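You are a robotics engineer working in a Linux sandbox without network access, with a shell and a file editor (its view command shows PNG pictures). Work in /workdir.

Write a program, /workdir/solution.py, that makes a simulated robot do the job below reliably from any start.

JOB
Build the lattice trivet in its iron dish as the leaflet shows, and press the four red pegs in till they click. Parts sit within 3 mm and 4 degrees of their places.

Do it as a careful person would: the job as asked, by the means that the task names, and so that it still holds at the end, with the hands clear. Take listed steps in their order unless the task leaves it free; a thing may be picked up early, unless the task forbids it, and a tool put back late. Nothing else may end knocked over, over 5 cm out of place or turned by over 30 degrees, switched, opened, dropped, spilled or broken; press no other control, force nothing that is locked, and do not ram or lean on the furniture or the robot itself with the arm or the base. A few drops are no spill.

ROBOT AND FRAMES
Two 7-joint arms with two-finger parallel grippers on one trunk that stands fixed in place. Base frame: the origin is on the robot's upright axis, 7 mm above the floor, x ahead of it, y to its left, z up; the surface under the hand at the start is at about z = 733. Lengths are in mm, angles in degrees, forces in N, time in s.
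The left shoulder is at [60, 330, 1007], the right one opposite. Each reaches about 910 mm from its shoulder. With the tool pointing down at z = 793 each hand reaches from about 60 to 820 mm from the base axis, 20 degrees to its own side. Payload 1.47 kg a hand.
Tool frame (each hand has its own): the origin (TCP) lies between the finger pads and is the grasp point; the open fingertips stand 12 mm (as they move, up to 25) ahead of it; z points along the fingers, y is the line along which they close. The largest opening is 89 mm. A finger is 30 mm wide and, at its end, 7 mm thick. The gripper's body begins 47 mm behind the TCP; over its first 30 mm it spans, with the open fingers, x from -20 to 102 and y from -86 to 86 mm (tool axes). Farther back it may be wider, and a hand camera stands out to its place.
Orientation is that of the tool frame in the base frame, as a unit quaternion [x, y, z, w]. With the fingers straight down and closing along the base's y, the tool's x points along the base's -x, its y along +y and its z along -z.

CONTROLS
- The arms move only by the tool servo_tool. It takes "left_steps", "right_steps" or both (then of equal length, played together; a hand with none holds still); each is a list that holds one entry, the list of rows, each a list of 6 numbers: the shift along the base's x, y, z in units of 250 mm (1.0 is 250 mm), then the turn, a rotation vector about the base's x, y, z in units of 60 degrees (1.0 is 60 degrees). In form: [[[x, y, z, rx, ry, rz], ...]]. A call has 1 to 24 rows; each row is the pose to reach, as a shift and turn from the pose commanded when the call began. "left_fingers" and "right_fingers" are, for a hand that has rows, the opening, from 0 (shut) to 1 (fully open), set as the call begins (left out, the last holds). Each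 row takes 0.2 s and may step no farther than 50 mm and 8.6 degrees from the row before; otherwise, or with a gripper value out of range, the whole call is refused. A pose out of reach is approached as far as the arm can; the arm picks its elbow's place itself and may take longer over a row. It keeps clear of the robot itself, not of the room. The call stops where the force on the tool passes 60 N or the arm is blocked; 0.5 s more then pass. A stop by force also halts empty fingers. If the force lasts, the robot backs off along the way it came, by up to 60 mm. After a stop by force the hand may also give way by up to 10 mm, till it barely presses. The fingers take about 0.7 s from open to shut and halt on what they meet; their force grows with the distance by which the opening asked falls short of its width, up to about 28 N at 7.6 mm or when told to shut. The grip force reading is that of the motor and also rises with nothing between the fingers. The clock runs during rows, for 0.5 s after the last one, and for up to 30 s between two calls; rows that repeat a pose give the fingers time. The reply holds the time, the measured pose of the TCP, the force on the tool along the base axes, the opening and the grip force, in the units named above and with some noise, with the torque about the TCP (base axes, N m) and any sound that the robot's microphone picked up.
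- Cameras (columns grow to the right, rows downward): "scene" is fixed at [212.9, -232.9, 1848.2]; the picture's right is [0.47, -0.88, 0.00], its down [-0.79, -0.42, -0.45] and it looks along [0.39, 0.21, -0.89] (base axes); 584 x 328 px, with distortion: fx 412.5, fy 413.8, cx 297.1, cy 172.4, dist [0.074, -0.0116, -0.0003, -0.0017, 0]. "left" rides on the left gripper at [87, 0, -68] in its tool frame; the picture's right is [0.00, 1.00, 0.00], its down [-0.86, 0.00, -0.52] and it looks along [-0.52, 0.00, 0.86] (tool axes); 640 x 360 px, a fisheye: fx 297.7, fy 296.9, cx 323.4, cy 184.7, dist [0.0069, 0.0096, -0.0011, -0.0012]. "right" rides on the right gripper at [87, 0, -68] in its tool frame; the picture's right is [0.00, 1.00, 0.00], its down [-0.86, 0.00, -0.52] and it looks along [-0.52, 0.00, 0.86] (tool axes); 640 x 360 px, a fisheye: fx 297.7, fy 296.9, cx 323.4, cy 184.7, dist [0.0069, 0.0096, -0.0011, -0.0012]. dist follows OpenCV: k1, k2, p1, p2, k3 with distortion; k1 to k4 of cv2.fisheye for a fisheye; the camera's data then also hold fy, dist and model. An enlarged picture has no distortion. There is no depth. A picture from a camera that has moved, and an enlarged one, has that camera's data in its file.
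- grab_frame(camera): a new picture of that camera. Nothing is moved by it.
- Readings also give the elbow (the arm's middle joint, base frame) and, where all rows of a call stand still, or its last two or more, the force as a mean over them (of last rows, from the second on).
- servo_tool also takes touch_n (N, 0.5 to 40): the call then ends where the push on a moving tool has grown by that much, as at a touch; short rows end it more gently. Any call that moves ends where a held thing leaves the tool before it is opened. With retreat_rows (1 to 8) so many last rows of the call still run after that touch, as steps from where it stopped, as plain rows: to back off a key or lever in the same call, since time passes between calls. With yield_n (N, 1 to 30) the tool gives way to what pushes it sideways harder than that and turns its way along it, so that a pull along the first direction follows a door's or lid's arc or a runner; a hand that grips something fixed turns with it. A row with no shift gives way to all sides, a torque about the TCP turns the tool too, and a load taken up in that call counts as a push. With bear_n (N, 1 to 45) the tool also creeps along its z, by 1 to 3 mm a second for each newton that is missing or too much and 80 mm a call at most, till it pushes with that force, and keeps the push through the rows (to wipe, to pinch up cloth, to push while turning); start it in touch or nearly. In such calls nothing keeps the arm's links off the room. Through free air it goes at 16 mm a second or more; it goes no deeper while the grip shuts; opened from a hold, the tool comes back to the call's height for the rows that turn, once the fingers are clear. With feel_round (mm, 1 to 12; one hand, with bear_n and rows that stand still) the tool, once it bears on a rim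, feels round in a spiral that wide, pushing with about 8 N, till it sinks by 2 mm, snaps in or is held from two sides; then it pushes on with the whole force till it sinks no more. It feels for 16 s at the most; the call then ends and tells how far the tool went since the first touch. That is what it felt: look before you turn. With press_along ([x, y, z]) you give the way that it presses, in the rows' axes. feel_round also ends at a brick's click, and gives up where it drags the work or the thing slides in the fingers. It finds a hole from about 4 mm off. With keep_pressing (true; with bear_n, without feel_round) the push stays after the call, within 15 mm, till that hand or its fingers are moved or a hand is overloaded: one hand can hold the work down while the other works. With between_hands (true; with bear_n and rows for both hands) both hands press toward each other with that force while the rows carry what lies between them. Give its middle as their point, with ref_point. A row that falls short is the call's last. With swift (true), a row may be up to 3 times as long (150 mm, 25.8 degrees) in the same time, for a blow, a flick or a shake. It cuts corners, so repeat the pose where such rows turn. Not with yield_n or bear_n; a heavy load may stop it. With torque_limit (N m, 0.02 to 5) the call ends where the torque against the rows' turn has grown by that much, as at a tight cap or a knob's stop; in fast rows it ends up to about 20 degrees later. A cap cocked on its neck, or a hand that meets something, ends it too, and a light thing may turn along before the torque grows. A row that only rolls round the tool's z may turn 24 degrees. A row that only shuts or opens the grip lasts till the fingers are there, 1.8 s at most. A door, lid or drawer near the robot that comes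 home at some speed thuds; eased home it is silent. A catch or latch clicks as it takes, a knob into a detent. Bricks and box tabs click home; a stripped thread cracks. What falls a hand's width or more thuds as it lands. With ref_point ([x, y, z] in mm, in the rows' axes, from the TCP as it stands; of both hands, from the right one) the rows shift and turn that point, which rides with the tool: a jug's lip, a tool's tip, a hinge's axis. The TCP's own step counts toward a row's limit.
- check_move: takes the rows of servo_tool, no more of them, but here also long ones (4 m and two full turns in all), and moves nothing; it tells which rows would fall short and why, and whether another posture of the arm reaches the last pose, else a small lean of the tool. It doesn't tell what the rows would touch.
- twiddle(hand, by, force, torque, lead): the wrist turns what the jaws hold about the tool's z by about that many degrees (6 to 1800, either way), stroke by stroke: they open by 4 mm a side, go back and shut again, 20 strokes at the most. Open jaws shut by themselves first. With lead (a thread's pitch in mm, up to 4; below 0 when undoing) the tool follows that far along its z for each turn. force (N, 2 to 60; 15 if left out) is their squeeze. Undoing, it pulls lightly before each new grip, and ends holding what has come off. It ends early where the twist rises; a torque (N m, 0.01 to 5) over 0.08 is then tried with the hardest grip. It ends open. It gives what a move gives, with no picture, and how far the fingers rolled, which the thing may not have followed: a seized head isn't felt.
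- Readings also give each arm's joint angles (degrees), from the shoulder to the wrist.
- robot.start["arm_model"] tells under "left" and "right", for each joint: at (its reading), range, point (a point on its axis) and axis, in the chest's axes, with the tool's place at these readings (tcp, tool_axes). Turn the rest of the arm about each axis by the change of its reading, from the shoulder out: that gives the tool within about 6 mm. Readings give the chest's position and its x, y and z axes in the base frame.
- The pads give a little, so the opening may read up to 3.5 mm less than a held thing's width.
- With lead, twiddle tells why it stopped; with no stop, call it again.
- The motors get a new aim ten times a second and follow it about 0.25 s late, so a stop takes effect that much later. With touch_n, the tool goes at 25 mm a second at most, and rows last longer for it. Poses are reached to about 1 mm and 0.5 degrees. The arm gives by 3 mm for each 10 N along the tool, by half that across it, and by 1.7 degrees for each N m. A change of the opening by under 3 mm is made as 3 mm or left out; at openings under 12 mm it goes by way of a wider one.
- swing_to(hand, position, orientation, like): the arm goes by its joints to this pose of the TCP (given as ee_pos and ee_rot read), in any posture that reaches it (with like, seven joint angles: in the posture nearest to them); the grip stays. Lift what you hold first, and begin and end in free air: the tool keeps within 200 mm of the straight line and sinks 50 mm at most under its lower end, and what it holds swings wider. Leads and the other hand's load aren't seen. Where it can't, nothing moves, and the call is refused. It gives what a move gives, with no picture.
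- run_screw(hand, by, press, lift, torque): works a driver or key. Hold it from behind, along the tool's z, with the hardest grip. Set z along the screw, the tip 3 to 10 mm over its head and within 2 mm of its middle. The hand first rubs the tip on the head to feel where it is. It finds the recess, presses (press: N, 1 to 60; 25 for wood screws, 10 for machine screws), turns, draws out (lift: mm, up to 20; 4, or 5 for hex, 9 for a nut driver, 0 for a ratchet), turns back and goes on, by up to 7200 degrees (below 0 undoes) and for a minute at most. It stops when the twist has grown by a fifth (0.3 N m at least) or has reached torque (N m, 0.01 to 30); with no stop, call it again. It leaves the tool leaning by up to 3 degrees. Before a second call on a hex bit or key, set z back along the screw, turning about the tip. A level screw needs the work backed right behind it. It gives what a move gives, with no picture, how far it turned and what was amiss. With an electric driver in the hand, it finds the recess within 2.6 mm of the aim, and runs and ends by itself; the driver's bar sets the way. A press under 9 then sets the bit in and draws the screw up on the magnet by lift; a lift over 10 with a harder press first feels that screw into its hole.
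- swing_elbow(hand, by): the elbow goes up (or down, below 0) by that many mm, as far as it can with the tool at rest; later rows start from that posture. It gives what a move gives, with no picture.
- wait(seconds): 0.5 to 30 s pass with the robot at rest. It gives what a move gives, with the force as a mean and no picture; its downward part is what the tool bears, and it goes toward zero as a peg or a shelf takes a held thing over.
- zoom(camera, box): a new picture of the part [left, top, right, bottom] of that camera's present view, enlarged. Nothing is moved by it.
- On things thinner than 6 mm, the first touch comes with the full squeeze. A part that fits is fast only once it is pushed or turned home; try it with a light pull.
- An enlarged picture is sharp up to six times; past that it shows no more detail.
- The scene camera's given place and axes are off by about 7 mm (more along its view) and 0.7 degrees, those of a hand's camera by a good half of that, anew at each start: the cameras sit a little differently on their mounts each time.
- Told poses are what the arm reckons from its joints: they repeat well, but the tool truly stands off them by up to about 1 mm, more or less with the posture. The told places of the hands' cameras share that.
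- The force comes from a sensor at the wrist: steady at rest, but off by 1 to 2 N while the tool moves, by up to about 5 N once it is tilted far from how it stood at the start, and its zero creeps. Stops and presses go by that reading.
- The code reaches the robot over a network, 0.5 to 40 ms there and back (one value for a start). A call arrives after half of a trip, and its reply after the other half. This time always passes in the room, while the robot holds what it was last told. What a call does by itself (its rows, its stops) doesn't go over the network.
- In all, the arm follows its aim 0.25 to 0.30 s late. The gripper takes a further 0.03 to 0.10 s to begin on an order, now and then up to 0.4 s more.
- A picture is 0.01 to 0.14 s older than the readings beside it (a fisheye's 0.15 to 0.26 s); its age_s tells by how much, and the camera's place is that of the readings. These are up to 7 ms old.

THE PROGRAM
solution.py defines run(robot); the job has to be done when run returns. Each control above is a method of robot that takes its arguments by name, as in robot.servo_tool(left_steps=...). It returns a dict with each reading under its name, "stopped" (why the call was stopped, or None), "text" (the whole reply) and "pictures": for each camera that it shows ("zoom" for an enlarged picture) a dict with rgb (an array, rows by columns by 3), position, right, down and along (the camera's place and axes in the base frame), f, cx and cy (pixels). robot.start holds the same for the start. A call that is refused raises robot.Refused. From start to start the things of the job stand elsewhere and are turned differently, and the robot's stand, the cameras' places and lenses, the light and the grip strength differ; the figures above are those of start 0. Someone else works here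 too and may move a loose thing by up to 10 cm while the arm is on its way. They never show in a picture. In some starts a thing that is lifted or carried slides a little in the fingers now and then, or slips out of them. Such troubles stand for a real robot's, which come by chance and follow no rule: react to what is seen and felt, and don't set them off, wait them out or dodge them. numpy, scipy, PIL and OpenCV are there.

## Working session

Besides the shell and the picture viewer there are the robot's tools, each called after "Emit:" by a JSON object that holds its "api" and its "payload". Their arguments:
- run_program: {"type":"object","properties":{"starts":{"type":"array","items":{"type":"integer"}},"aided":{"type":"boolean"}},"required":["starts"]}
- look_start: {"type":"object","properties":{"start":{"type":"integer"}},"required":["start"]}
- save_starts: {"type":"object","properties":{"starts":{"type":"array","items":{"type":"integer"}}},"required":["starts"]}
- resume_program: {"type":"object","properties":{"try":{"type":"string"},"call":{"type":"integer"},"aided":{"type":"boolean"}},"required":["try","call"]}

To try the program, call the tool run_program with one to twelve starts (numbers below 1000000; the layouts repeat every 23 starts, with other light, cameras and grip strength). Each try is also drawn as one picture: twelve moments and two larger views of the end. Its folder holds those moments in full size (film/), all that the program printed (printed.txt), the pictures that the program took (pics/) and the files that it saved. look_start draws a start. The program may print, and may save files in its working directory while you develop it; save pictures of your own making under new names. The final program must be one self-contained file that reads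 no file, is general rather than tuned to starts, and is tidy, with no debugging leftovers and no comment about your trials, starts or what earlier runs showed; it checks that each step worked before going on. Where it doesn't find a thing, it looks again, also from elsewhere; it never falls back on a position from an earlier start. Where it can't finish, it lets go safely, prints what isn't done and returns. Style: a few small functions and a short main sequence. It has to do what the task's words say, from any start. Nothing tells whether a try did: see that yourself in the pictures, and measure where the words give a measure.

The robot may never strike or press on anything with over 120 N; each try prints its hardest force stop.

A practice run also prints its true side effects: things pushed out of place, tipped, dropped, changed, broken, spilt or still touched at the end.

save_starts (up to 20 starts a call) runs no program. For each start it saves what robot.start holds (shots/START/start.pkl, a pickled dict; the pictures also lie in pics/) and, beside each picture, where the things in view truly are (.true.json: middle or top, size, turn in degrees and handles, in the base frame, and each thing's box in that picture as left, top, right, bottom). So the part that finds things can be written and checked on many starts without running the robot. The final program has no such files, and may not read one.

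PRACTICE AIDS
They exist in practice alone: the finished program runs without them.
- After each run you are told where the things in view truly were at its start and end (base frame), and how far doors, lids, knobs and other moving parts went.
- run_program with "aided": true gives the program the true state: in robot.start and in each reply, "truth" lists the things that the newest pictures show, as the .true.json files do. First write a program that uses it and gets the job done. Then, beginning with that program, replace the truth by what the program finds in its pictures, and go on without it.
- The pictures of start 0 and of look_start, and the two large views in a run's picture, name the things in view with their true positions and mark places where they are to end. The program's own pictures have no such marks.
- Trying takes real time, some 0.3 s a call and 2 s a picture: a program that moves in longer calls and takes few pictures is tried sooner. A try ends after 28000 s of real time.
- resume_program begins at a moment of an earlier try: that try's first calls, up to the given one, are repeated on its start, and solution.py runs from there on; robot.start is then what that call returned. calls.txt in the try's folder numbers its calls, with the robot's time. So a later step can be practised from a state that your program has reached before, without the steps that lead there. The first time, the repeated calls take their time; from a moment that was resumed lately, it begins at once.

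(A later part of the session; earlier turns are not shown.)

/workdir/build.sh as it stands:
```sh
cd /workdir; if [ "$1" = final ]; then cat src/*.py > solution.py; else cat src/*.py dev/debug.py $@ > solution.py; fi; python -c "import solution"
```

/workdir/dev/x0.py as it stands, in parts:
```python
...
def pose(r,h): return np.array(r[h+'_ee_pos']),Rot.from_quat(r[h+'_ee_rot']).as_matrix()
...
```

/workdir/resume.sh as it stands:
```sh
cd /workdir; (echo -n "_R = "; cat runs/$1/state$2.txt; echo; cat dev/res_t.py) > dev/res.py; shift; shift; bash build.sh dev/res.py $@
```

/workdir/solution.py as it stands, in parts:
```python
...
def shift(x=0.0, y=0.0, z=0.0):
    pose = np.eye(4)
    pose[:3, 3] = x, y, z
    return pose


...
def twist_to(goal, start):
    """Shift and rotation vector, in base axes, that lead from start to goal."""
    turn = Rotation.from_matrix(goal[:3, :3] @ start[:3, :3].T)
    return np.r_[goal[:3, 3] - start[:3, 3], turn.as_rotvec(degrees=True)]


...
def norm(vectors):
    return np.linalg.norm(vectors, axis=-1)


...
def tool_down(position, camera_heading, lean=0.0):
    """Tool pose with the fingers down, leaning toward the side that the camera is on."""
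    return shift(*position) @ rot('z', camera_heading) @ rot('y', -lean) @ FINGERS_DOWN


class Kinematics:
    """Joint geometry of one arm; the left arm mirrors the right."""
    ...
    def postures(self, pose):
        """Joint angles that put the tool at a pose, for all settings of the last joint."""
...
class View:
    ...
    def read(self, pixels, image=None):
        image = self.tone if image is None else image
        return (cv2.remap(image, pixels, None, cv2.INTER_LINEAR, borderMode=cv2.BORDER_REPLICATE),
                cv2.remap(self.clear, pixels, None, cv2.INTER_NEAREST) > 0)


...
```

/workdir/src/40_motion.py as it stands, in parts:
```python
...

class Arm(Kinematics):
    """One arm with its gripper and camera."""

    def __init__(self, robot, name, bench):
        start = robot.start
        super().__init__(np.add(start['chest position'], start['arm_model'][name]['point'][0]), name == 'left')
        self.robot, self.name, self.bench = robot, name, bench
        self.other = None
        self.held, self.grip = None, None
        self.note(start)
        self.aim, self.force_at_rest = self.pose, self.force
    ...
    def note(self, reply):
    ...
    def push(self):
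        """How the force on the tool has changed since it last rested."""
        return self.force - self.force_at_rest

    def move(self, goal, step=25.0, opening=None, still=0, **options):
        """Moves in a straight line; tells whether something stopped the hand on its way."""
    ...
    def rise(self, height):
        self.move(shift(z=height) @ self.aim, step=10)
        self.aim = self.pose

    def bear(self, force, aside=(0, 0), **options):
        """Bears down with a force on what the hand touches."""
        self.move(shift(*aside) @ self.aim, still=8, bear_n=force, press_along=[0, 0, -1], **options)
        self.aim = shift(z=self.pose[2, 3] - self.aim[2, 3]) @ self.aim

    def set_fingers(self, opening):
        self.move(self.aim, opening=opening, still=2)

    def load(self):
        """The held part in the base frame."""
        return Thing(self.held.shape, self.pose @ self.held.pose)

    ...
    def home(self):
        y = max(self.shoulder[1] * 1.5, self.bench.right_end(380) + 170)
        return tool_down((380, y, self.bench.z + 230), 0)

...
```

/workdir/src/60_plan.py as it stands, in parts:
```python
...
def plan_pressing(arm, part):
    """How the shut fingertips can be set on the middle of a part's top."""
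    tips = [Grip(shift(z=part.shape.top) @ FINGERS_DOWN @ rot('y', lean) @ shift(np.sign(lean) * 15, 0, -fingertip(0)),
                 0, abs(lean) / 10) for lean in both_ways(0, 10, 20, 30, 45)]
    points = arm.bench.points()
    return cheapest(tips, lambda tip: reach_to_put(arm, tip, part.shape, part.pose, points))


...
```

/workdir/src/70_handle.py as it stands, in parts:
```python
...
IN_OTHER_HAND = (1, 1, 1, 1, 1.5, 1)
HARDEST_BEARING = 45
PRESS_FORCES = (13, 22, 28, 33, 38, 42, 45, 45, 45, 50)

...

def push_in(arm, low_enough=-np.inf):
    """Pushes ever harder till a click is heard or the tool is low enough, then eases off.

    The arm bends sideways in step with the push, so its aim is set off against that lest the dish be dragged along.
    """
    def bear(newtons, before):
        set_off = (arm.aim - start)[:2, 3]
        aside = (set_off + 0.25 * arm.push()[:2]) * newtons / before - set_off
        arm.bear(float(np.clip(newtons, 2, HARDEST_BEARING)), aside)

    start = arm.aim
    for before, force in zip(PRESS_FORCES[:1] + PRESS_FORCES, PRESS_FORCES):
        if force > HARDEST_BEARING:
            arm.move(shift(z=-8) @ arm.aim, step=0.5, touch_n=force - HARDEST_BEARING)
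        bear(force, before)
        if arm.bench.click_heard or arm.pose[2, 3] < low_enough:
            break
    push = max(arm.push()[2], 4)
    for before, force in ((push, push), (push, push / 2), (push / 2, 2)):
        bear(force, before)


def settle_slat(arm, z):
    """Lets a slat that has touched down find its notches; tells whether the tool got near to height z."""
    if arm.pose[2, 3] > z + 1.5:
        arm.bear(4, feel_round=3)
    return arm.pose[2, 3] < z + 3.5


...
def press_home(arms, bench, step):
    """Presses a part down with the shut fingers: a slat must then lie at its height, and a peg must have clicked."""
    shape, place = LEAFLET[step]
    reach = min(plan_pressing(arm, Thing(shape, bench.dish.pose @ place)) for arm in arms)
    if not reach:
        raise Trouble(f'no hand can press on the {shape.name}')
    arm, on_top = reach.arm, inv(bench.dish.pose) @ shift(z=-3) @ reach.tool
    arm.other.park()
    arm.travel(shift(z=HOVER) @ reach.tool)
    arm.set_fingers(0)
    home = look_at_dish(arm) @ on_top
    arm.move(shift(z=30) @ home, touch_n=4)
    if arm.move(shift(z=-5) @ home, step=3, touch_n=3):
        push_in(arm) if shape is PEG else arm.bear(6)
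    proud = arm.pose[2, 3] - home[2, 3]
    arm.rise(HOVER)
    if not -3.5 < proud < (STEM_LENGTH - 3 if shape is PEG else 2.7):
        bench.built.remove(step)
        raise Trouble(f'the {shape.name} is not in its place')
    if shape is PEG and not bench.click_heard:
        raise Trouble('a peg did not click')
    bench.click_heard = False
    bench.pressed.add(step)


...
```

Emit:
{"api": "resume_program", "payload": {"try": "037_start73", "call": 481, "aided": true}}

```text
start 73: the program ran to its end; ended at 915 s after 28 calls; force stops 1, the hardest at 77 N; side effects: none; picture: runs/040_start73/film.png
truly, at the start (base frame, mm): short maple slat middle [564.0, 199.0, 758.0], turned -81.0 degrees; long maple slat middle [656.0, 176.0, 758.0], turned -95.0 degrees; short maple slat middle [609.0, 173.0, 758.0], turned -87.0 degrees; short walnut slat middle [626.0, -383.0, 758.0], turned -94.0 degrees; long walnut slat middle [411.0, -340.0, 758.0], turned 33.0 degrees; long walnut slat middle [738.0, -431.0, 758.0], turned -87.0 degrees; short walnut slat middle [861.0, -361.0, 758.0], turned 137.0 degrees; red peg middle [781.0, 257.0, 762.0], turned 56.0 degrees; red peg middle [494.0, 122.0, 762.0], turned 136.0 degrees; red peg middle [816.0, 160.0, 762.0], turned 80.0 degrees; red peg middle [331.0, 134.0, 762.0], turned -178.0 degrees; setting wheel middle [549.0, 400.0, 753.0], turned -87.0 degrees; trivet dish middle [684.0, -114.0, 756.0], turned -87.0 degrees; mill crank middle [614.0, 420.0, 764.0], turned -87.0 degrees; peg block middle [732.0, 178.0, 759.0], turned -87.0 degrees; thumb nut middle [544.0, 457.0, 754.0], turned -87.0 degrees
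truly, at the end (base frame, mm): short maple slat middle [631.0, -117.0, 765.0], turned -88.0 degrees; long maple slat middle [682.0, -115.0, 765.0], turned 92.0 degrees; short maple slat middle [734.0, -114.0, 765.0], turned -88.0 degrees; short walnut slat middle [685.0, -187.0, 765.0], turned 2.0 degrees; long walnut slat middle [683.0, -139.0, 765.0], turned 1.0 degrees; long walnut slat middle [682.0, -91.0, 765.0], turned -179.0 degrees; short walnut slat middle [680.0, -44.0, 765.0], turned -179.0 degrees; red peg middle [737.0, -186.0, 772.0], turned -133.0 degrees; red peg middle [633.0, -189.0, 772.0], turned -59.0 degrees; red peg middle [733.0, -42.0, 772.0], turned -134.0 degrees; red peg middle [629.0, -45.0, 772.0], turned 119.0 degrees; trivet dish middle [683.0, -115.0, 756.0], turned -88.0 degrees; leaflet middle [947.0, -3.0, 880.0], turned -86.0 degrees; peg block middle [732.0, 178.0, 759.0], turned -87.0 degrees; thumb nut middle [542.0, 513.0, 754.0], turned -87.0 degrees; thumb nut middle [544.0, 457.0, 754.0], turned -87.0 degrees
```

```bash
cd /workdir && cat runs/040_start73/log.txt
```

```text
bear 22 pose [ 1.5  3.1 -0.8  0.6 -1.2  0.2] F [-0.3  2.6 21.3] mean [0.13, 2.03, 17.75] t878.0  
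wait pose [ 1.5  3.2 -0.9  0.6 -1.2  0.2] F [-0.1  2.7 21. ] mean [0.65, 3.18, 21.69] t879.5  
up 3 pose [ 1.3  3.1 -0.8  0.6 -1.2  0.2] F [ 1.9  3.3 18.3] mean [2.4, 3.85, 18.5] t880.7  
up 6 pose [ 0.9  2.6 -0.9  0.6 -1.1  0.2] F [ 1.9  3.2 15.4] mean [2.82, 3.84, 15.68] t881.8  
up 9 pose [ 0.5  2.3 -0.8  0.5 -0.9  0.2] F [ 2.6  3.4 12.6] mean [3.43, 3.92, 12.93] t882.9  
up 12 pose [-0.1  1.8 -0.8  0.3 -0.7  0. ] F [ 2.1  2.7 10.4] mean [2.66, 3.18, 10.38] t884.1  
up 15 pose [-1.1  1.  -0.5  0.2 -0.5  0. ] F [1.  1.7 7.5] mean [2.06, 2.41, 8.01] t885.2  
up 18 pose [-1.7  0.1 -0.4  0.2 -0.4  0. ] F [1.1 1.1 6. ] mean [1.72, 1.75, 6.12] t886.3  
touch pose [ 0.4  0.1  0.1 -0.2  0.1 -0. ] F [-0.6 -0.1  0.7] mean None t891.4 stopped in row 5 (right hand): the force on the tool changed by as muc 
bear 45 0 pose [ 5.3  4.6 -1.3  0.5 -1.2  0.2] F [-0.9 -0.3  2. ] mean [-6.51, -0.48, 27.01] t894.2 stopped in row 9 (right hand): the arm was blocked; the commanded pose 
touch pose [-0.1  0.   0.  -0.1 -0.2  0.1] F [-0.2 -0.1  0.1] mean None t899.1 stopped in row 4 (right hand): the force on the tool changed by as muc 
bear 45 5 pose [ 0.6  0.5 -0.1  0.4 -1.   0.2] F [-1.1 -0.1  2.2] mean [-8.24, -3.37, 30.97] t901.9 stopped in row 9 (right hand): the arm was blocked; the commanded pose 
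touch pose [ 0.1  0.   0.1 -0.1 -0.2  0.1] F [-0.7 -0.2  0.4] mean None t907.0 stopped in row 5 (right hand): the force on the tool changed by as muc 
bear 45 10 pose [-2.1 -3.3 -5.5  0.2 -0.9 -0. ] F [-3.2 -0.6  4.2] mean [-2.65, -2.54, 21.42] t909.0 stopped in row 8 (right hand): the force on the tool passed its limit  snap
touch pose [ 0.2  0.  -5.9 -0.1  0.1 -0.1] F [-0.5  0.   0.2] mean None t914.5 stopped in row 6 (right hand): the force on the tool changed by as muc 
```

```bash
cd /workdir && cp -r src dev/src_backup_040 && python - <<'EOF'
import re
p='src/40_motion.py'; s=open(p).read()
old=s[s.index("    def bear(self, force, aside"):s.index("    def set_fingers")]
new='''    def bear(self, force):
        """Bears down on what the hand touches; the aim is set off against the arm's bending and any side load."""
        outward = self.pose[:2, 3] - self.shoulder[:2]
        aside = BENDING * (self.push()[:2] - (force - self.push()[2]) * outward / norm(outward))
        self.press(shift(*aside) @ self.aim, force)

    def press(self, goal, force, **options):
        self.move(goal, step=2, still=8, bear_n=force, press_along=[0, 0, -1], **options)
        self.aim = shift(z=self.pose[2, 3] - self.aim[2, 3]) @ self.aim

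'''
s=s.replace(old,new).replace('''moving

class Arm(''','''moving

BENDING = 0.24  # mm by which the hand gives way sideways for each newton


class Arm(''')
open(p,'w').write(s)
p='src/70_handle.py'; s=open(p).read()
old=s[s.index("def push_in("):s.index("def settle_slat")]
new='''def push_in(arm, low_enough):
    """Pushes ever harder till a click is heard or the tool is low enough, then eases off."""
    start = arm.pose
    for force in PRESS_FORCES:
        arm.bear(force)
        if arm.bench.click_heard or arm.pose[2, 3] < low_enough:
            break
        if arm.reply['stopped']:
            arm.move(start)
    if arm.push()[2] > 15:
        arm.bear(arm.push()[2] / 2)
    arm.bear(2)


'''
s=s.replace(old,new).replace("arm.bear(4, feel_round=3)","arm.press(arm.aim, 4, feel_round=3)").replace("push_in(arm) if","push_in(arm, home[2, 3] - 3.5) if")
s=s.replace("HARDEST_BEARING = 45\n","").replace("45, 45, 45, 50)","45, 45, 45)")
open(p,'w').write(s)
EOF
cat > dev/x7.py <<'EOF'

def run(robot):
    np.set_printoptions(precision=1, suppress=True, linewidth=200)
    class B: click_heard = False
    arm = Arm.__new__(Arm); arm.robot, arm.name, arm.bench, arm.held = robot, 'right', B(), None
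    arm.shoulder = np.array([60, -330, 1007.])
    arm.note(robot.start); arm.aim = arm.pose; arm.force_at_rest = np.array([0.7, 0.5, 0.2])
    p0 = arm.pose
    log = open('log.txt', 'w')
    def show(*a): print(*a, 'pose', twist_to(arm.pose, p0), 'F', arm.push(), 'mean', arm.reply.get('right_mean force'), f't{arm.reply["time"]:.1f}', (arm.reply['stopped'] or '')[:70], 'snap' * ('snap' in arm.reply['text']), file=log)
    om = arm.move
    def mv(*a, **k):
        r = om(*a, **k); show(k.get('bear_n', 'move')); return r
    arm.move = mv
    push_in(arm, p0[2, 3] - 9)
    arm.bench.click_heard = False
    push_in(arm, p0[2, 3] - 9)
    arm.rise(40)
EOF
cat src/*.py dev/x7.py > solution.py
```

```text
(no output)
```

Emit:
{"api": "resume_program", "payload": {"try": "037_start73", "call": 481, "aided": true}}

```text
start 73: the program ran to its end; ended at 939 s after 28 calls; force stops 0; side effects: none; picture: runs/041_start73/film.png
truly, at the start (base frame, mm): short maple slat middle [564.0, 199.0, 758.0], turned -81.0 degrees; long maple slat middle [656.0, 176.0, 758.0], turned -95.0 degrees; short maple slat middle [609.0, 173.0, 758.0], turned -87.0 degrees; short walnut slat middle [626.0, -383.0, 758.0], turned -94.0 degrees; long walnut slat middle [411.0, -340.0, 758.0], turned 33.0 degrees; long walnut slat middle [738.0, -431.0, 758.0], turned -87.0 degrees; short walnut slat middle [861.0, -361.0, 758.0], turned 137.0 degrees; red peg middle [781.0, 257.0, 762.0], turned 56.0 degrees; red peg middle [494.0, 122.0, 762.0], turned 136.0 degrees; red peg middle [816.0, 160.0, 762.0], turned 80.0 degrees; red peg middle [331.0, 134.0, 762.0], turned -178.0 degrees; setting wheel middle [549.0, 400.0, 753.0], turned -87.0 degrees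; trivet dish middle [684.0, -114.0, 756.0], turned -87.0 degrees; mill crank middle [614.0, 420.0, 764.0], turned -87.0 degrees; peg block middle [732.0, 178.0, 759.0], turned -87.0 degrees; thumb nut middle [544.0, 457.0, 754.0], turned -87.0 degrees
truly, at the end (base frame, mm): short maple slat middle [631.0, -117.0, 765.0], turned -88.0 degrees; long maple slat middle [683.0, -115.0, 765.0], turned 92.0 degrees; short maple slat middle [735.0, -114.0, 765.0], turned -88.0 degrees; short walnut slat middle [685.0, -187.0, 765.0], turned 2.0 degrees; long walnut slat middle [684.0, -139.0, 765.0], turned 2.0 degrees; long walnut slat middle [682.0, -91.0, 765.0], turned -178.0 degrees; short walnut slat middle [681.0, -43.0, 765.0], turned -179.0 degrees; red peg middle [737.0, -186.0, 772.0], turned -133.0 degrees; red peg middle [633.0, -189.0, 772.0], turned -59.0 degrees; red peg middle [733.0, -42.0, 772.0], turned -136.0 degrees; red peg middle [629.0, -45.0, 772.0], turned 119.0 degrees; trivet dish middle [683.0, -115.0, 756.0], turned -88.0 degrees; leaflet middle [947.0, -3.0, 880.0], turned -86.0 degrees; peg block middle [732.0, 178.0, 759.0], turned -87.0 degrees; thumb nut middle [542.0, 513.0, 754.0], turned -87.0 degrees; thumb nut middle [544.0, 457.0, 754.0], turned -87.0 degrees
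```

```bash
cd /workdir && cat runs/041_start73/log.txt
```

```text
13 pose [-0.4  0.5 -0.2  0.3 -0.6  0. ] F [-1.4  0.6 13. ] mean [-0.13, 0.78, 12.12] t878.2  
22 pose [-0.2  1.6 -0.6  0.6 -1.3  0. ] F [-0.3  1.6 21.7] mean [0.26, 1.79, 21.01] t880.8  
28 pose [ 0.2  2.8 -1.4  0.7 -1.8  0. ] F [ 2.3  2.9 27.6] mean [2.55, 3.03, 26.54] t883.1  
33 pose [ 1.2  3.3 -1.8  0.8 -2.1  0.2] F [ 0.4  1.9 32.8] mean [1.31, 2.67, 32.44] t885.4  
38 pose [ 1.6  3.2 -1.1  0.8 -2.2  0. ] F [-1.   0.5  3. ] mean [-0.21, 1.6, 37.35] t888.3 stopped in row 9 (right hand): the arm was blocked; the commanded pose 
move pose [ 0.4  1.  -0.3  0.2 -0.2  0. ] F [-0.1  0.9  2.6] mean None t889.0  
42 pose [ 1.3  2.5 -1.2  1.  -2.2  0.1] F [-3.  -0.4  5.5] mean [-0.13, 2.73, 38.85] t892.6 stopped in row 13 (right hand): the arm was blocked; the commanded pos 
move pose [ 0.8  0.8 -0.5  0.3 -0.2  0.1] F [0.7 1.  2.4] mean None t893.4  
45 pose [ 2.4  2.5 -0.9  1.1 -2.4  0. ] F [-1.2  0.2  3.4] mean [-1.42, 1.98, 41.36] t897.0 stopped in row 13 (right hand): the arm was blocked; the commanded pos 
move pose [ 0.  -0.3  0.1 -0.  -0.3 -0. ] F [0.7 0.8 2.9] mean None t897.7  
45 pose [-0.6 -0.8 -5.5  0.6 -1.9 -0.3] F [-3.7 -0.4  4.7] mean [-4.22, -1.06, 40.82] t901.4 stopped in row 13 (right hand): the arm was blocked; the commanded pos snap
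2 pose [-0.7 -0.8 -5.4  0.6 -2.1 -0.3] F [-0.2  0.2  1.9] mean [0.68, 1.07, 1.71] t903.7  
13 pose [-0.9 -0.8 -5.5  0.8 -2.6 -0.2] F [-2.  -0.6 12.5] mean [-1.29, -0.07, 12.33] t906.2  
22 pose [-1.1 -0.8 -5.5  0.8 -3.  -0.3] F [-3.7 -1.3 21.7] mean [-2.75, -0.74, 21.37] t908.7  
28 pose [-1.4 -0.9 -5.7  1.2 -3.6 -0.2] F [-2.  -0.5 27.4] mean [-0.93, 0.16, 27.23] t911.3  
33 pose [-1.5 -0.9 -5.7  1.2 -3.9 -0.4] F [-2.4 -1.1 32.8] mean [-1.51, -0.6, 32.5] t913.6  
38 pose [-1.9 -1.5 -5.1  1.3 -4.2 -0.2] F [-2.  -0.9  3.1] mean [-1.78, -0.09, 37.22] t916.4 stopped in row 9 (right hand): the arm was blocked; the commanded pose 
move pose [-0.4 -1.  -5.5  0.4 -2.  -0.3] F [-1.8 -0.8  2.5] mean None t917.2  
42 pose [-0.6 -1.2 -5.2  0.8 -3.5 -0.3] F [-2.1 -0.1  3.4] mean [-7.39, -2.36, 40.17] t920.8 stopped in row 13 (right hand): the arm was blocked; the commanded pos 
move pose [-0.1 -1.4 -5.4  0.8 -2.  -0.2] F [0.  0.1 2.3] mean None t921.5  
45 pose [-0.7 -1.4 -5.1  1.  -4.  -0.4] F [-3.  -0.8  3.7] mean [-7.12, -2.73, 43.95] t925.4 stopped in row 14 (right hand): the arm was blocked; the commanded pos 
move pose [ 0.1 -1.2 -5.4  0.5 -2.3 -0.4] F [-2.3 -0.6  4.2] mean None t926.1  
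45 pose [-0.6 -1.5 -5.   1.1 -4.2 -0.4] F [-0.5 -0.6  0.8] mean [-7.13, -2.88, 43.99] t929.9 stopped in row 14 (right hand): the arm was blocked; the commanded pos 
move pose [ 0.5 -1.1 -5.5  0.5 -2.2 -0.4] F [-2.4 -0.9  4.5] mean None t930.7  
45 pose [ 0.  -1.3 -5.2  1.1 -3.9 -0.5] F [-3.3 -0.7  4.3] mean [-7.38, -3.09, 43.96] t934.5 stopped in row 14 (right hand): the arm was blocked; the commanded pos 
move pose [ 0.5 -1.1 -5.5  0.6 -2.7 -0.4] F [ 0.4 -0.6  4.2] mean None t935.2  
2 pose [ 0.3 -1.2 -5.4  0.6 -2.7 -0.4] F [ 0.4 -0.1  0.5] mean [0.92, 0.58, 1.92] t937.6  
move pose [-0.3 -1.2 34.5  0.5 -2.6 -0.4] F [-0.4  0.1 -0.6] mean None t939.1  
```

```bash
cd /workdir && python - <<'EOF'
import re
p='src/40_motion.py'; s=open(p).read()
old=s[s.index("    def bear(self, force"):s.index("    def press(")]
new='''    def bear(self, force, stay_at=None):
        """Bears down with its aim set off against the arm's bending; gives way sideways unless told where to stay."""
        outward, push = self.pose[:2, 3] - self.shoulder[:2], self.push()
        bending = BENDING * (force - push[2]) * outward / norm(outward)
        aside = BENDING * push[:2] if stay_at is None else (stay_at - self.pose)[:2, 3]
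        self.press(shift(*aside - bending) @ self.aim, force)

'''
s=s.replace(old,new)
open(p,'w').write(s)
p='src/70_handle.py'; s=open(p).read()
s=s.replace("        arm.bear(force)\n","        arm.bear(force, None if arm.held else start)\n")
open(p,'w').write(s)
EOF
sed -i '/^    arm.bench.click_heard = False/,+1d' dev/x7.py; cat src/*.py dev/x7.py > solution.py
```

```text
(no output)
```

Emit:
{"api": "resume_program", "payload": {"try": "037_start73", "call": 481, "aided": true}}

```text
start 73: the program ran to its end; ended at 892 s after 7 calls; force stops 0; side effects: none; picture: runs/042_start73/film.png
truly, at the start (base frame, mm): short maple slat middle [564.0, 199.0, 758.0], turned -81.0 degrees; long maple slat middle [656.0, 176.0, 758.0], turned -95.0 degrees; short maple slat middle [609.0, 173.0, 758.0], turned -87.0 degrees; short walnut slat middle [626.0, -383.0, 758.0], turned -94.0 degrees; long walnut slat middle [411.0, -340.0, 758.0], turned 33.0 degrees; long walnut slat middle [738.0, -431.0, 758.0], turned -87.0 degrees; short walnut slat middle [861.0, -361.0, 758.0], turned 137.0 degrees; red peg middle [781.0, 257.0, 762.0], turned 56.0 degrees; red peg middle [494.0, 122.0, 762.0], turned 136.0 degrees; red peg middle [816.0, 160.0, 762.0], turned 80.0 degrees; red peg middle [331.0, 134.0, 762.0], turned -178.0 degrees; setting wheel middle [549.0, 400.0, 753.0], turned -87.0 degrees; trivet dish middle [684.0, -114.0, 756.0], turned -87.0 degrees; mill crank middle [614.0, 420.0, 764.0], turned -87.0 degrees; peg block middle [732.0, 178.0, 759.0], turned -87.0 degrees; thumb nut middle [544.0, 457.0, 754.0], turned -87.0 degrees
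truly, at the end (base frame, mm): short maple slat middle [631.0, -117.0, 765.0], turned -88.0 degrees; long maple slat middle [683.0, -115.0, 765.0], turned 92.0 degrees; short maple slat middle [735.0, -113.0, 765.0], turned -88.0 degrees; short walnut slat middle [685.0, -187.0, 765.0], turned 2.0 degrees; long walnut slat middle [684.0, -139.0, 765.0], turned 2.0 degrees; long walnut slat middle [682.0, -91.0, 765.0], turned -178.0 degrees; short walnut slat middle [681.0, -43.0, 765.0], turned -178.0 degrees; red peg middle [737.0, -186.0, 772.0], turned -133.0 degrees; red peg middle [633.0, -189.0, 772.0], turned -59.0 degrees; red peg middle [733.0, -42.0, 772.0], turned -135.0 degrees; red peg middle [629.0, -45.0, 772.0], turned 119.0 degrees; trivet dish middle [683.0, -115.0, 756.0], turned -88.0 degrees; leaflet middle [947.0, -3.0, 880.0], turned -86.0 degrees; peg block middle [732.0, 178.0, 759.0], turned -87.0 degrees; thumb nut middle [542.0, 513.0, 754.0], turned -87.0 degrees; thumb nut middle [544.0, 457.0, 754.0], turned -87.0 degrees
```

```bash
cd /workdir && cat runs/042_start73/log.txt
```

```text
13 pose [-0.7  0.6  0.1  0.2 -0.5  0. ] F [-1.5  0.5 13.3] mean [-0.3, 0.69, 12.19] t878.2  
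22 pose [ 0.7  1.7 -0.9  0.6 -1.1  0. ] F [-1.2  2.  21.4] mean [-0.4, 2.19, 20.21] t880.6  
28 pose [ 0.6  1.8 -1.3  0.8 -1.6  0. ] F [ 0.5  3.9 27.8] mean [1.19, 4.31, 27.25] t883.1  
33 pose [-1.5  0.  -5.8  0.8 -1.7  0.2] F [-2.7  3.6 30.4] mean [0.23, 4.79, 31.21] t885.6  snap
15.200000000000001 pose [-1.3  0.  -5.7  0.7 -1.1  0.2] F [ 2.2  4.6 15. ] mean [2.54, 4.85, 16.12] t888.2  
2 pose [-2.2 -1.2 -5.9  0.  -0.1  0.1] F [0.5 1.5 2.6] mean [1.33, 2.16, 3.12] t890.9  
move pose [-2.  -2.9 32.  -0.1  0.2  0. ] F [ 0.   0.  -0.5] mean None t892.4  
```

```bash
cd /workdir && ls shots | tr '\n' ' '; for d in runs/030_* runs/037_*; do echo -n "$d: "; grep -A2 ">> press_home \[\(7\|8\|9\|10\)\]" $d/log.txt | grep swing | sed 's/.*swing \(.\) *\(\[[^]]*\]\).*w [0-9.]* \(\[[^]]*\]\).*/\1\2\3/' | awk -F'[][]' '{split($2,p," "); split($4,q," "); if (p[3]<900) printf "%s(%d,%d) e%d  ", $1, p[1], p[2], q[4]}'; echo; done
```

```text
0 1 10 11 116 139 2 23 24 25 26 27 28 29 3 30 31 32 33 34 4 46 47 5 51 57 6 7 70 8 9 93 runs/030_start49: r(596,-226) e108  r(608,-80) e93  r(701,-231) e76  r(716,-90) e51  
runs/030_start50: r(636,-187) e95  l(629,-43) e60  r(739,-184) e53  r(740,-31) e46  
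runs/030_start52: r(604,-191) e104  r(610,-48) e88  r(705,-196) e72  r(711,-54) e46  
runs/030_start53: r(570,-186) e112  l(576,-39) e81  r(673,-188) e83  r(678,-43) e61  
runs/030_start54: r(607,-93) e94  r(596,49) e73  r(711,-82) e53  l(701,61) e54  
runs/030_start55: l(575,-126) e57  l(575,16) e92  r(682,-131) e74  l(685,14) e49  
runs/037_start56: r(594,-247) e108  r(607,-106) e95  r(697,-258) e78  r(711,-115) e58  
runs/037_start57: r(582,-186) e109  l(590,-44) e76  r(686,-193) e78  r(693,-48) e54  
runs/037_start69: r(617,-101) e93  r(604,41) e73  r(721,-92) e48  l(708,50) e46  
runs/037_start70: r(604,-345) e108  r(631,-205) e97  r(708,-366) e76  r(734,-225) e60  
runs/037_start71: r(590,-282) e111  r(606,-139) e99  r(694,-293) e81  r(709,-151) e65  
runs/037_start72: r(596,-227) e108  l(608,-83) e58  r(701,-233) e76  r(713,-90) e54  
runs/037_start73: r(632,-188) e96  l(628,-44) e61  r(736,-185) e54  r(739,-33) e48  r(730,-44) e57  r(713,-62) e44  
runs/037_start74: r(600,-150) e102  r(597,-7) e83  r(704,-148) e67  l(708,-13) e54  
```

```bash
cd /workdir && sed -i 's|0, abs(lean) / 10) for lean in both_ways(0, 10, 20, 30, 45)\]|0, abs(lean) / 4) for lean in both_ways(0, 10, 20, 30, 45)]|' src/60_plan.py && grep -n "abs(lean) / 4)" src/60_plan.py && bash resume.sh 037_start73 432
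```

```text
186:                 0, abs(lean) / 4) for lean in both_ways(0, 10, 20, 30, 45)]
```

Emit:
{"api": "resume_program", "payload": {"try": "037_start73", "call": 432, "aided": true}}

```text
start 73: the program ran to its end; ended at 889 s after 58 calls; force stops 2, the hardest at 73 N; side effects: none; picture: runs/043_start73/film.png
truly, at the start (base frame, mm): short maple slat middle [564.0, 199.0, 758.0], turned -81.0 degrees; long maple slat middle [656.0, 176.0, 758.0], turned -95.0 degrees; short maple slat middle [609.0, 173.0, 758.0], turned -87.0 degrees; short walnut slat middle [626.0, -383.0, 758.0], turned -94.0 degrees; long walnut slat middle [411.0, -340.0, 758.0], turned 33.0 degrees; long walnut slat middle [738.0, -431.0, 758.0], turned -87.0 degrees; short walnut slat middle [861.0, -361.0, 758.0], turned 137.0 degrees; red peg middle [781.0, 257.0, 762.0], turned 56.0 degrees; red peg middle [494.0, 122.0, 762.0], turned 136.0 degrees; red peg middle [816.0, 160.0, 762.0], turned 80.0 degrees; red peg middle [331.0, 134.0, 762.0], turned -178.0 degrees; setting wheel middle [549.0, 400.0, 753.0], turned -87.0 degrees; trivet dish middle [684.0, -114.0, 756.0], turned -87.0 degrees; mill crank middle [614.0, 420.0, 764.0], turned -87.0 degrees; peg block middle [732.0, 178.0, 759.0], turned -87.0 degrees; thumb nut middle [544.0, 457.0, 754.0], turned -87.0 degrees
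truly, at the end (base frame, mm): short maple slat middle [631.0, -117.0, 765.0], turned -88.0 degrees; long maple slat middle [683.0, -115.0, 765.0], turned 92.0 degrees; short maple slat middle [735.0, -113.0, 765.0], turned -88.0 degrees; short walnut slat middle [685.0, -187.0, 765.0], turned 2.0 degrees; long walnut slat middle [684.0, -139.0, 765.0], turned 2.0 degrees; long walnut slat middle [682.0, -91.0, 765.0], turned -178.0 degrees; short walnut slat middle [681.0, -43.0, 765.0], turned -178.0 degrees; red peg middle [737.0, -186.0, 772.0], turned -133.0 degrees; red peg middle [633.0, -189.0, 772.0], turned -59.0 degrees; red peg middle [733.0, -42.0, 772.0], turned -134.0 degrees; red peg middle [629.0, -45.0, 772.0], turned 119.0 degrees; thumb nut middle [542.0, 513.0, 754.0], turned -87.0 degrees; thumb nut middle [544.0, 457.0, 754.0], turned -87.0 degrees; thumb nut middle [539.0, 569.0, 754.0], turned -87.0 degrees; setting wheel middle [549.0, 400.0, 753.0], turned -87.0 degrees; burr spindle middle [609.0, 531.0, 813.0], turned -87.0 degrees
Done: the lattice is built and all four pegs have clicked.
```

```bash
cd /workdir && sed -n '/put_in_place/,$p' runs/043_start73/log.txt | sed "s/, 'press_along': \[0, 0, -1\]//" | cut -c1-140
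```

```text
[29 t841] >> put_in_place [10]
[30 t842]     swing r  [601.2 -23.6 895.3] F [0.5 0.3 1.1] w 17.2 [13 46  4 69 39 84 41] 
[31 t844]     swing r  [730.5 -41.9 856.1] F [-0.3  0.2  0.1] w 17.2 [24 54  0 58 -4 59 24] 
[33 t845]   fit 5 look_at_load red peg 1 m=0.80 [ 0.3  0.6 -0.7  0.  -0.9  0. ] err [-1.1 -1.2 -1.1 46. ]
[35 t846]   fit 6 look_at_dish dish 11 m=0.62 [-0.4 -0.3  0.5 -0.2 -0.  -0. ] err [-0.4 -0.5  0.4 -0.3]
[35 t846]   fit 7 look_at_dish long maple slat 10 m=0.65 [ 0.1 -0.  -0.   0.  -0.  -0. ] err [-0.4 -0.4 -0.1 -0.3]
[36 t848]     servo r {'touch_n': 4} [729.2 -41.5 827.9] F [0.5 0.2 0.1] w 17.2  
[37 t851]     servo r {'touch_n': 4} [729.8 -41.  815.9] F [0.3 0.4 0.7] w 17.2  the force on the tool change
[38 t853]     servo r {'bear_n': 6} [729.7 -41.4 815. ] F [-0.8  0.3  5.6] w 17.2  
[39 t856]     servo r {'bear_n': 13} [728.5 -42.  808.2] F [-4.2 -2.6 12.7] w 17.2  
[40 t858]     servo r {'bear_n': 2} [728.6 -41.9 808.2] F [ 2.6 -1.3  2.4] w 17.2  
[41 t859]     servo r {'right_fingers': 29} [728.2 -41.7 806.8] F [ 0.5  0.2 -0.1] w 29.2  
[42 t861]     servo r  [727.8 -42.  856.6] F [ 0.2 -0.1 -0.6] w 29.2  
[42 t861] >> press_home [10]
[43 t863]     swing r  [739.9 -34.3 864.9] F [ 0.4  0.2 -0.2] w 29.2 [ 21  58   4  48   1  65 -25] 
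[44 t864]     servo r {'right_fingers': 0} [739.7 -34.2 865.1] F [0.5 0.3 0. ] w 0.0  
[46 t866]   fit 8 look_at_dish dish 12 m=0.62 [ 0.3  0.   0.5 -0.2  0.2 -0.1] err [-0.  -0.4  0.4 -0.4]
[46 t866]   fit 9 look_at_dish long maple slat 11 m=0.60 [ 0.1 -0.1 -0.   0.   0.  -0. ] err [ 0.1 -0.3 -0.1 -0.4]
[47 t868]     servo r {'touch_n': 4} [741.  -34.1 842.6] F [ 1.1 -0.1  0.6] w 0.0  
[48 t870]     servo r {'touch_n': 3} [740.5 -33.9 819.4] F [0.4 0.3 0.9] w 0.0  the force on the tool change
[49 t872]     servo r {'bear_n': 13} [740.8 -33.4 819.2] F [ 0.6  1.1 13.3] w 0.0  
[50 t875]     servo r {'bear_n': 22} [741.1 -33.  818. ] F [ 1.2  2.6 21.5] w 0.0  
[51 t878]     servo r {'bear_n': 28} [741.6 -32.1 817.5] F [ 2.   3.8 28.3] w 0.0  
[52 t881]     servo r {'bear_n': 33} [739.3 -34.5 813.3] F [-1.3 -0.6  2.7] w 0.0  the arm was blocked; the com
[52 t881] SOUND ['heard: snap']
[53 t883]     servo r {'bear_n': 2} [739.8 -34.3 813.5] F [0.5 0.6 2.7] w 0.0  
[54 t885]     servo r  [739.  -34.1 862.8] F [ 0.5  0.1 -0.3] w 0.0  
[54 t885] >> free_hands []
[57 t889]     swing r  [ 379.7 -410.5  977. ] F [ 0.4  0.3 -0.1] w 0.0 [-15 -28   0 142   0  66 -14] 
Done: the lattice is built and all four pegs have clicked.
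[57 t889] nojudge list index out of range
[57 t889] END cpu 12
```

```bash
cd /workdir && sed -i 's|shift(np.sign(lean) \* 15, 0, -fingertip(0))|shift(np.sign(lean) * 13, 0, -fingertip(0))|' src/60_plan.py && bash build.sh && python - <<'EOF'
import solution as S, numpy as np
k=S.Kinematics(np.array([60,-330,1007.]),False)
for p in ((733,-42),(722,-53),(713,-63),(708,50-100)):
  for z in (815,865):
    for yaw in (0,180):
      q=k.postures(S.tool_down((*p,z),yaw))
      print(p,z,yaw,len(q), q[:,3].round()[:3] if len(q) else '')
EOF
bash resume.sh 037_start73 432
```

```text
(733, -42) 815 0 0 
(733, -42) 815 180 0 
(733, -42) 865 0 0 
(733, -42) 865 180 0 
(722, -53) 815 0 20 [32. 33. 34.]
(722, -53) 815 180 12 [37. 37. 37.]
(722, -53) 865 0 0 
(722, -53) 865 180 0 
(713, -63) 815 0 26 [46. 46. 47.]
(713, -63) 815 180 15 [49. 49. 49.]
(713, -63) 865 0 24 [40. 40. 41.]
(713, -63) 865 180 14 [44. 44. 44.]
(708, -50) 815 0 27 [45. 45. 46.]
(708, -50) 815 180 16 [49. 49. 49.]
(708, -50) 865 0 24 [39. 40. 41.]
(708, -50) 865 180 15 [43. 43. 43.]
```

Emit:
{"api": "resume_program", "payload": {"try": "037_start73", "call": 432, "aided": true}}

```text
start 73: the program ran to its end; ended at 896 s after 62 calls; force stops 1, the hardest at 63 N; side effects: none; picture: runs/044_start73/film.png
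truly, at the start (base frame, mm): short maple slat middle [564.0, 199.0, 758.0], turned -81.0 degrees; long maple slat middle [656.0, 176.0, 758.0], turned -95.0 degrees; short maple slat middle [609.0, 173.0, 758.0], turned -87.0 degrees; short walnut slat middle [626.0, -383.0, 758.0], turned -94.0 degrees; long walnut slat middle [411.0, -340.0, 758.0], turned 33.0 degrees; long walnut slat middle [738.0, -431.0, 758.0], turned -87.0 degrees; short walnut slat middle [861.0, -361.0, 758.0], turned 137.0 degrees; red peg middle [781.0, 257.0, 762.0], turned 56.0 degrees; red peg middle [494.0, 122.0, 762.0], turned 136.0 degrees; red peg middle [816.0, 160.0, 762.0], turned 80.0 degrees; red peg middle [331.0, 134.0, 762.0], turned -178.0 degrees; setting wheel middle [549.0, 400.0, 753.0], turned -87.0 degrees; trivet dish middle [684.0, -114.0, 756.0], turned -87.0 degrees; mill crank middle [614.0, 420.0, 764.0], turned -87.0 degrees; peg block middle [732.0, 178.0, 759.0], turned -87.0 degrees; thumb nut middle [544.0, 457.0, 754.0], turned -87.0 degrees
truly, at the end (base frame, mm): short maple slat middle [631.0, -117.0, 765.0], turned -88.0 degrees; long maple slat middle [683.0, -115.0, 765.0], turned 91.0 degrees; short maple slat middle [735.0, -114.0, 765.0], turned -89.0 degrees; short walnut slat middle [685.0, -187.0, 765.0], turned 2.0 degrees; long walnut slat middle [684.0, -139.0, 765.0], turned 2.0 degrees; long walnut slat middle [682.0, -91.0, 765.0], turned -178.0 degrees; short walnut slat middle [681.0, -43.0, 765.0], turned -178.0 degrees; red peg middle [737.0, -186.0, 772.0], turned -133.0 degrees; red peg middle [633.0, -189.0, 772.0], turned -59.0 degrees; red peg middle [733.0, -42.0, 772.0], turned -137.0 degrees; red peg middle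 [629.0, -45.0, 772.0], turned 119.0 degrees; thumb nut middle [542.0, 513.0, 754.0], turned -87.0 degrees; thumb nut middle [544.0, 457.0, 754.0], turned -87.0 degrees; thumb nut middle [539.0, 569.0, 754.0], turned -87.0 degrees; setting wheel middle [549.0, 400.0, 753.0], turned -87.0 degrees; burr spindle middle [609.0, 531.0, 813.0], turned -87.0 degrees
Done: the lattice is built and all four pegs have clicked.
```

```bash
cd /workdir && sed -n '/put_in_place/,$p' runs/044_start73/log.txt | grep -v fit | sed "s/, 'press_along': \[0, 0, -1\]//" | cut -c1-140
```

```text
[29 t840] >> put_in_place [10]
[30 t842]     swing r  [601.6 -24.7 898.3] F [0.2 0.3 1.2] w 17.2 [11 42  7 74 37 79 26] 
[31 t844]     swing r  [730.5 -42.  856.2] F [ 0.2  0.1 -0.3] w 17.2 [24 54  0 57 -4 60 24] 
[36 t848]     servo r {'touch_n': 4} [730.6 -41.6 830.1] F [ 0.2 -0.2 -0.4] w 17.2  
[37 t850]     servo r {'touch_n': 4} [730.9 -41.7 817. ] F [0.5 0.  0.6] w 17.2  the force on the tool change
[38 t853]     servo r {'bear_n': 6} [730.5 -41.8 816.7] F [ 0.  -0.8  6.4] w 17.2  
[39 t855]     servo r {'bear_n': 13} [730.3 -42.8 814.9] F [-1.5 -2.  12.7] w 17.2  
[40 t858]     servo r {'bear_n': 22} [729.5 -43.  809.2] F [-4.8 -2.8 22.2] w 17.2  
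[41 t860]     servo r {'bear_n': np.float64(11.2)} [729.7 -43.  809.2] F [ 1.  -0.3 10.9] w 17.2  
[42 t862]     servo r {'bear_n': 2} [730.  -42.9 809.2] F [3.7 0.5 1.5] w 17.2  
[43 t864]     servo r {'right_fingers': 29} [728.7 -42.7 807.9] F [ 0.5  0.4 -0.2] w 29.2  
[44 t865]     servo r  [728.7 -42.8 857.8] F [ 0.6  0.3 -0.1] w 29.2  
[44 t865] >> press_home [10]
[45 t867]     swing r  [741.1 -41.9 864.5] F [ 0.9  0.1 -0.3] w 29.2 [24 57  0 50 -4 63 24] 
[46 t868]     servo r {'right_fingers': 0} [741.1 -42.  864.4] F [ 0.9  0.5 -0.3] w 0.0  
[49 t871]     servo r {'touch_n': 4} [741.6 -41.7 841.7] F [0.6 0.1 0.1] w 0.0  
[50 t874]     servo r {'touch_n': 3} [741.4 -41.  818.9] F [0.5 0.3 1. ] w 0.0  the force on the tool change
[51 t876]     servo r {'bear_n': 13} [741.3 -40.5 818.8] F [-0.9  0.3 13. ] w 0.0  
[52 t879]     servo r {'bear_n': 22} [741.9 -40.3 818.4] F [-0.6  0.4 22.2] w 0.0  
[53 t881]     servo r {'bear_n': 28} [742.3 -40.3 817.9] F [-0.3  0.6 28.2] w 0.0  
[54 t884]     servo r {'bear_n': 33} [743.2 -40.6 818.3] F [-0.8 -0.1  2.8] w 0.0  the arm was blocked; the com
[55 t885]     servo r  [741.4 -41.  818.3] F [0.8 0.8 2.1] w 0.0  
[56 t887]     servo r {'bear_n': 38} [740.2 -40.8 813.2] F [-1.2 -0.4  2.9] w 0.0  the force on the tool passed
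[56 t887] SOUND ['heard: snap']
[57 t890]     servo r {'bear_n': 2} [740.2 -40.8 813.2] F [0.4 0.5 2.1] w 0.0  
[58 t891]     servo r  [740.4 -41.  861.8] F [ 0.5  0.  -0.3] w 0.0  
[58 t891] >> free_hands []
[61 t896]     swing r  [ 379.7 -410.2  977.3] F [0.4 0.3 0.3] w 0.0 [-15 -28   1 142   0  66 -14] 
Done: the lattice is built and all four pegs have clicked.
[61 t896] nojudge list index out of range
[61 t896] END cpu 12
```

```bash
cd /workdir && python - <<'EOF'
p='src/70_handle.py'; s=open(p).read()
s=s.replace("            arm.move(start)\n","            arm.move(shift(z=arm.pose[2, 3] - start[2, 3]) @ start)\n")
s=s.replace("arm.bear(arm.push()[2] / 2)","arm.bear(min(int(arm.push()[2]) // 2, 25))")
open(p,'w').write(s)
EOF
bash build.sh; sed -n '/^def push_in/,/^def lower_into/p' src/70_handle.py
```

```text
def push_in(arm, low_enough):
    """Pushes ever harder till a click is heard or the tool is low enough, then eases off."""
    start = arm.pose
    for force in PRESS_FORCES:
        arm.bear(force, None if arm.held else start)
        if arm.bench.click_heard or arm.pose[2, 3] < low_enough:
            break
        if arm.reply['stopped']:
            arm.move(shift(z=arm.pose[2, 3] - start[2, 3]) @ start)
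    if arm.push()[2] > 15:
        arm.bear(min(int(arm.push()[2]) // 2, 25))
    arm.bear(2)


def settle_slat(arm, z):
    """Lets a slat that has touched down find its notches; tells whether the tool got near to height z."""
    if arm.pose[2, 3] > z + 1.5:
        arm.press(arm.aim, 4, feel_round=3)
    return arm.pose[2, 3] < z + 3.5


def settle_peg(arm, z):
    """If a peg has touched down in its hole, pushes it deep enough to stand by itself; tells whether it got there."""
    arm.bear(6)
    if arm.pose[2, 3] > z + STEM_LENGTH - 2.3:
        return False
    deep = max(z + 8, arm.pose[2, 3] - 5.3)
    push_in(arm, deep)
    return arm.pose[2, 3] < deep + 1


def lower_into(arm, place):
```

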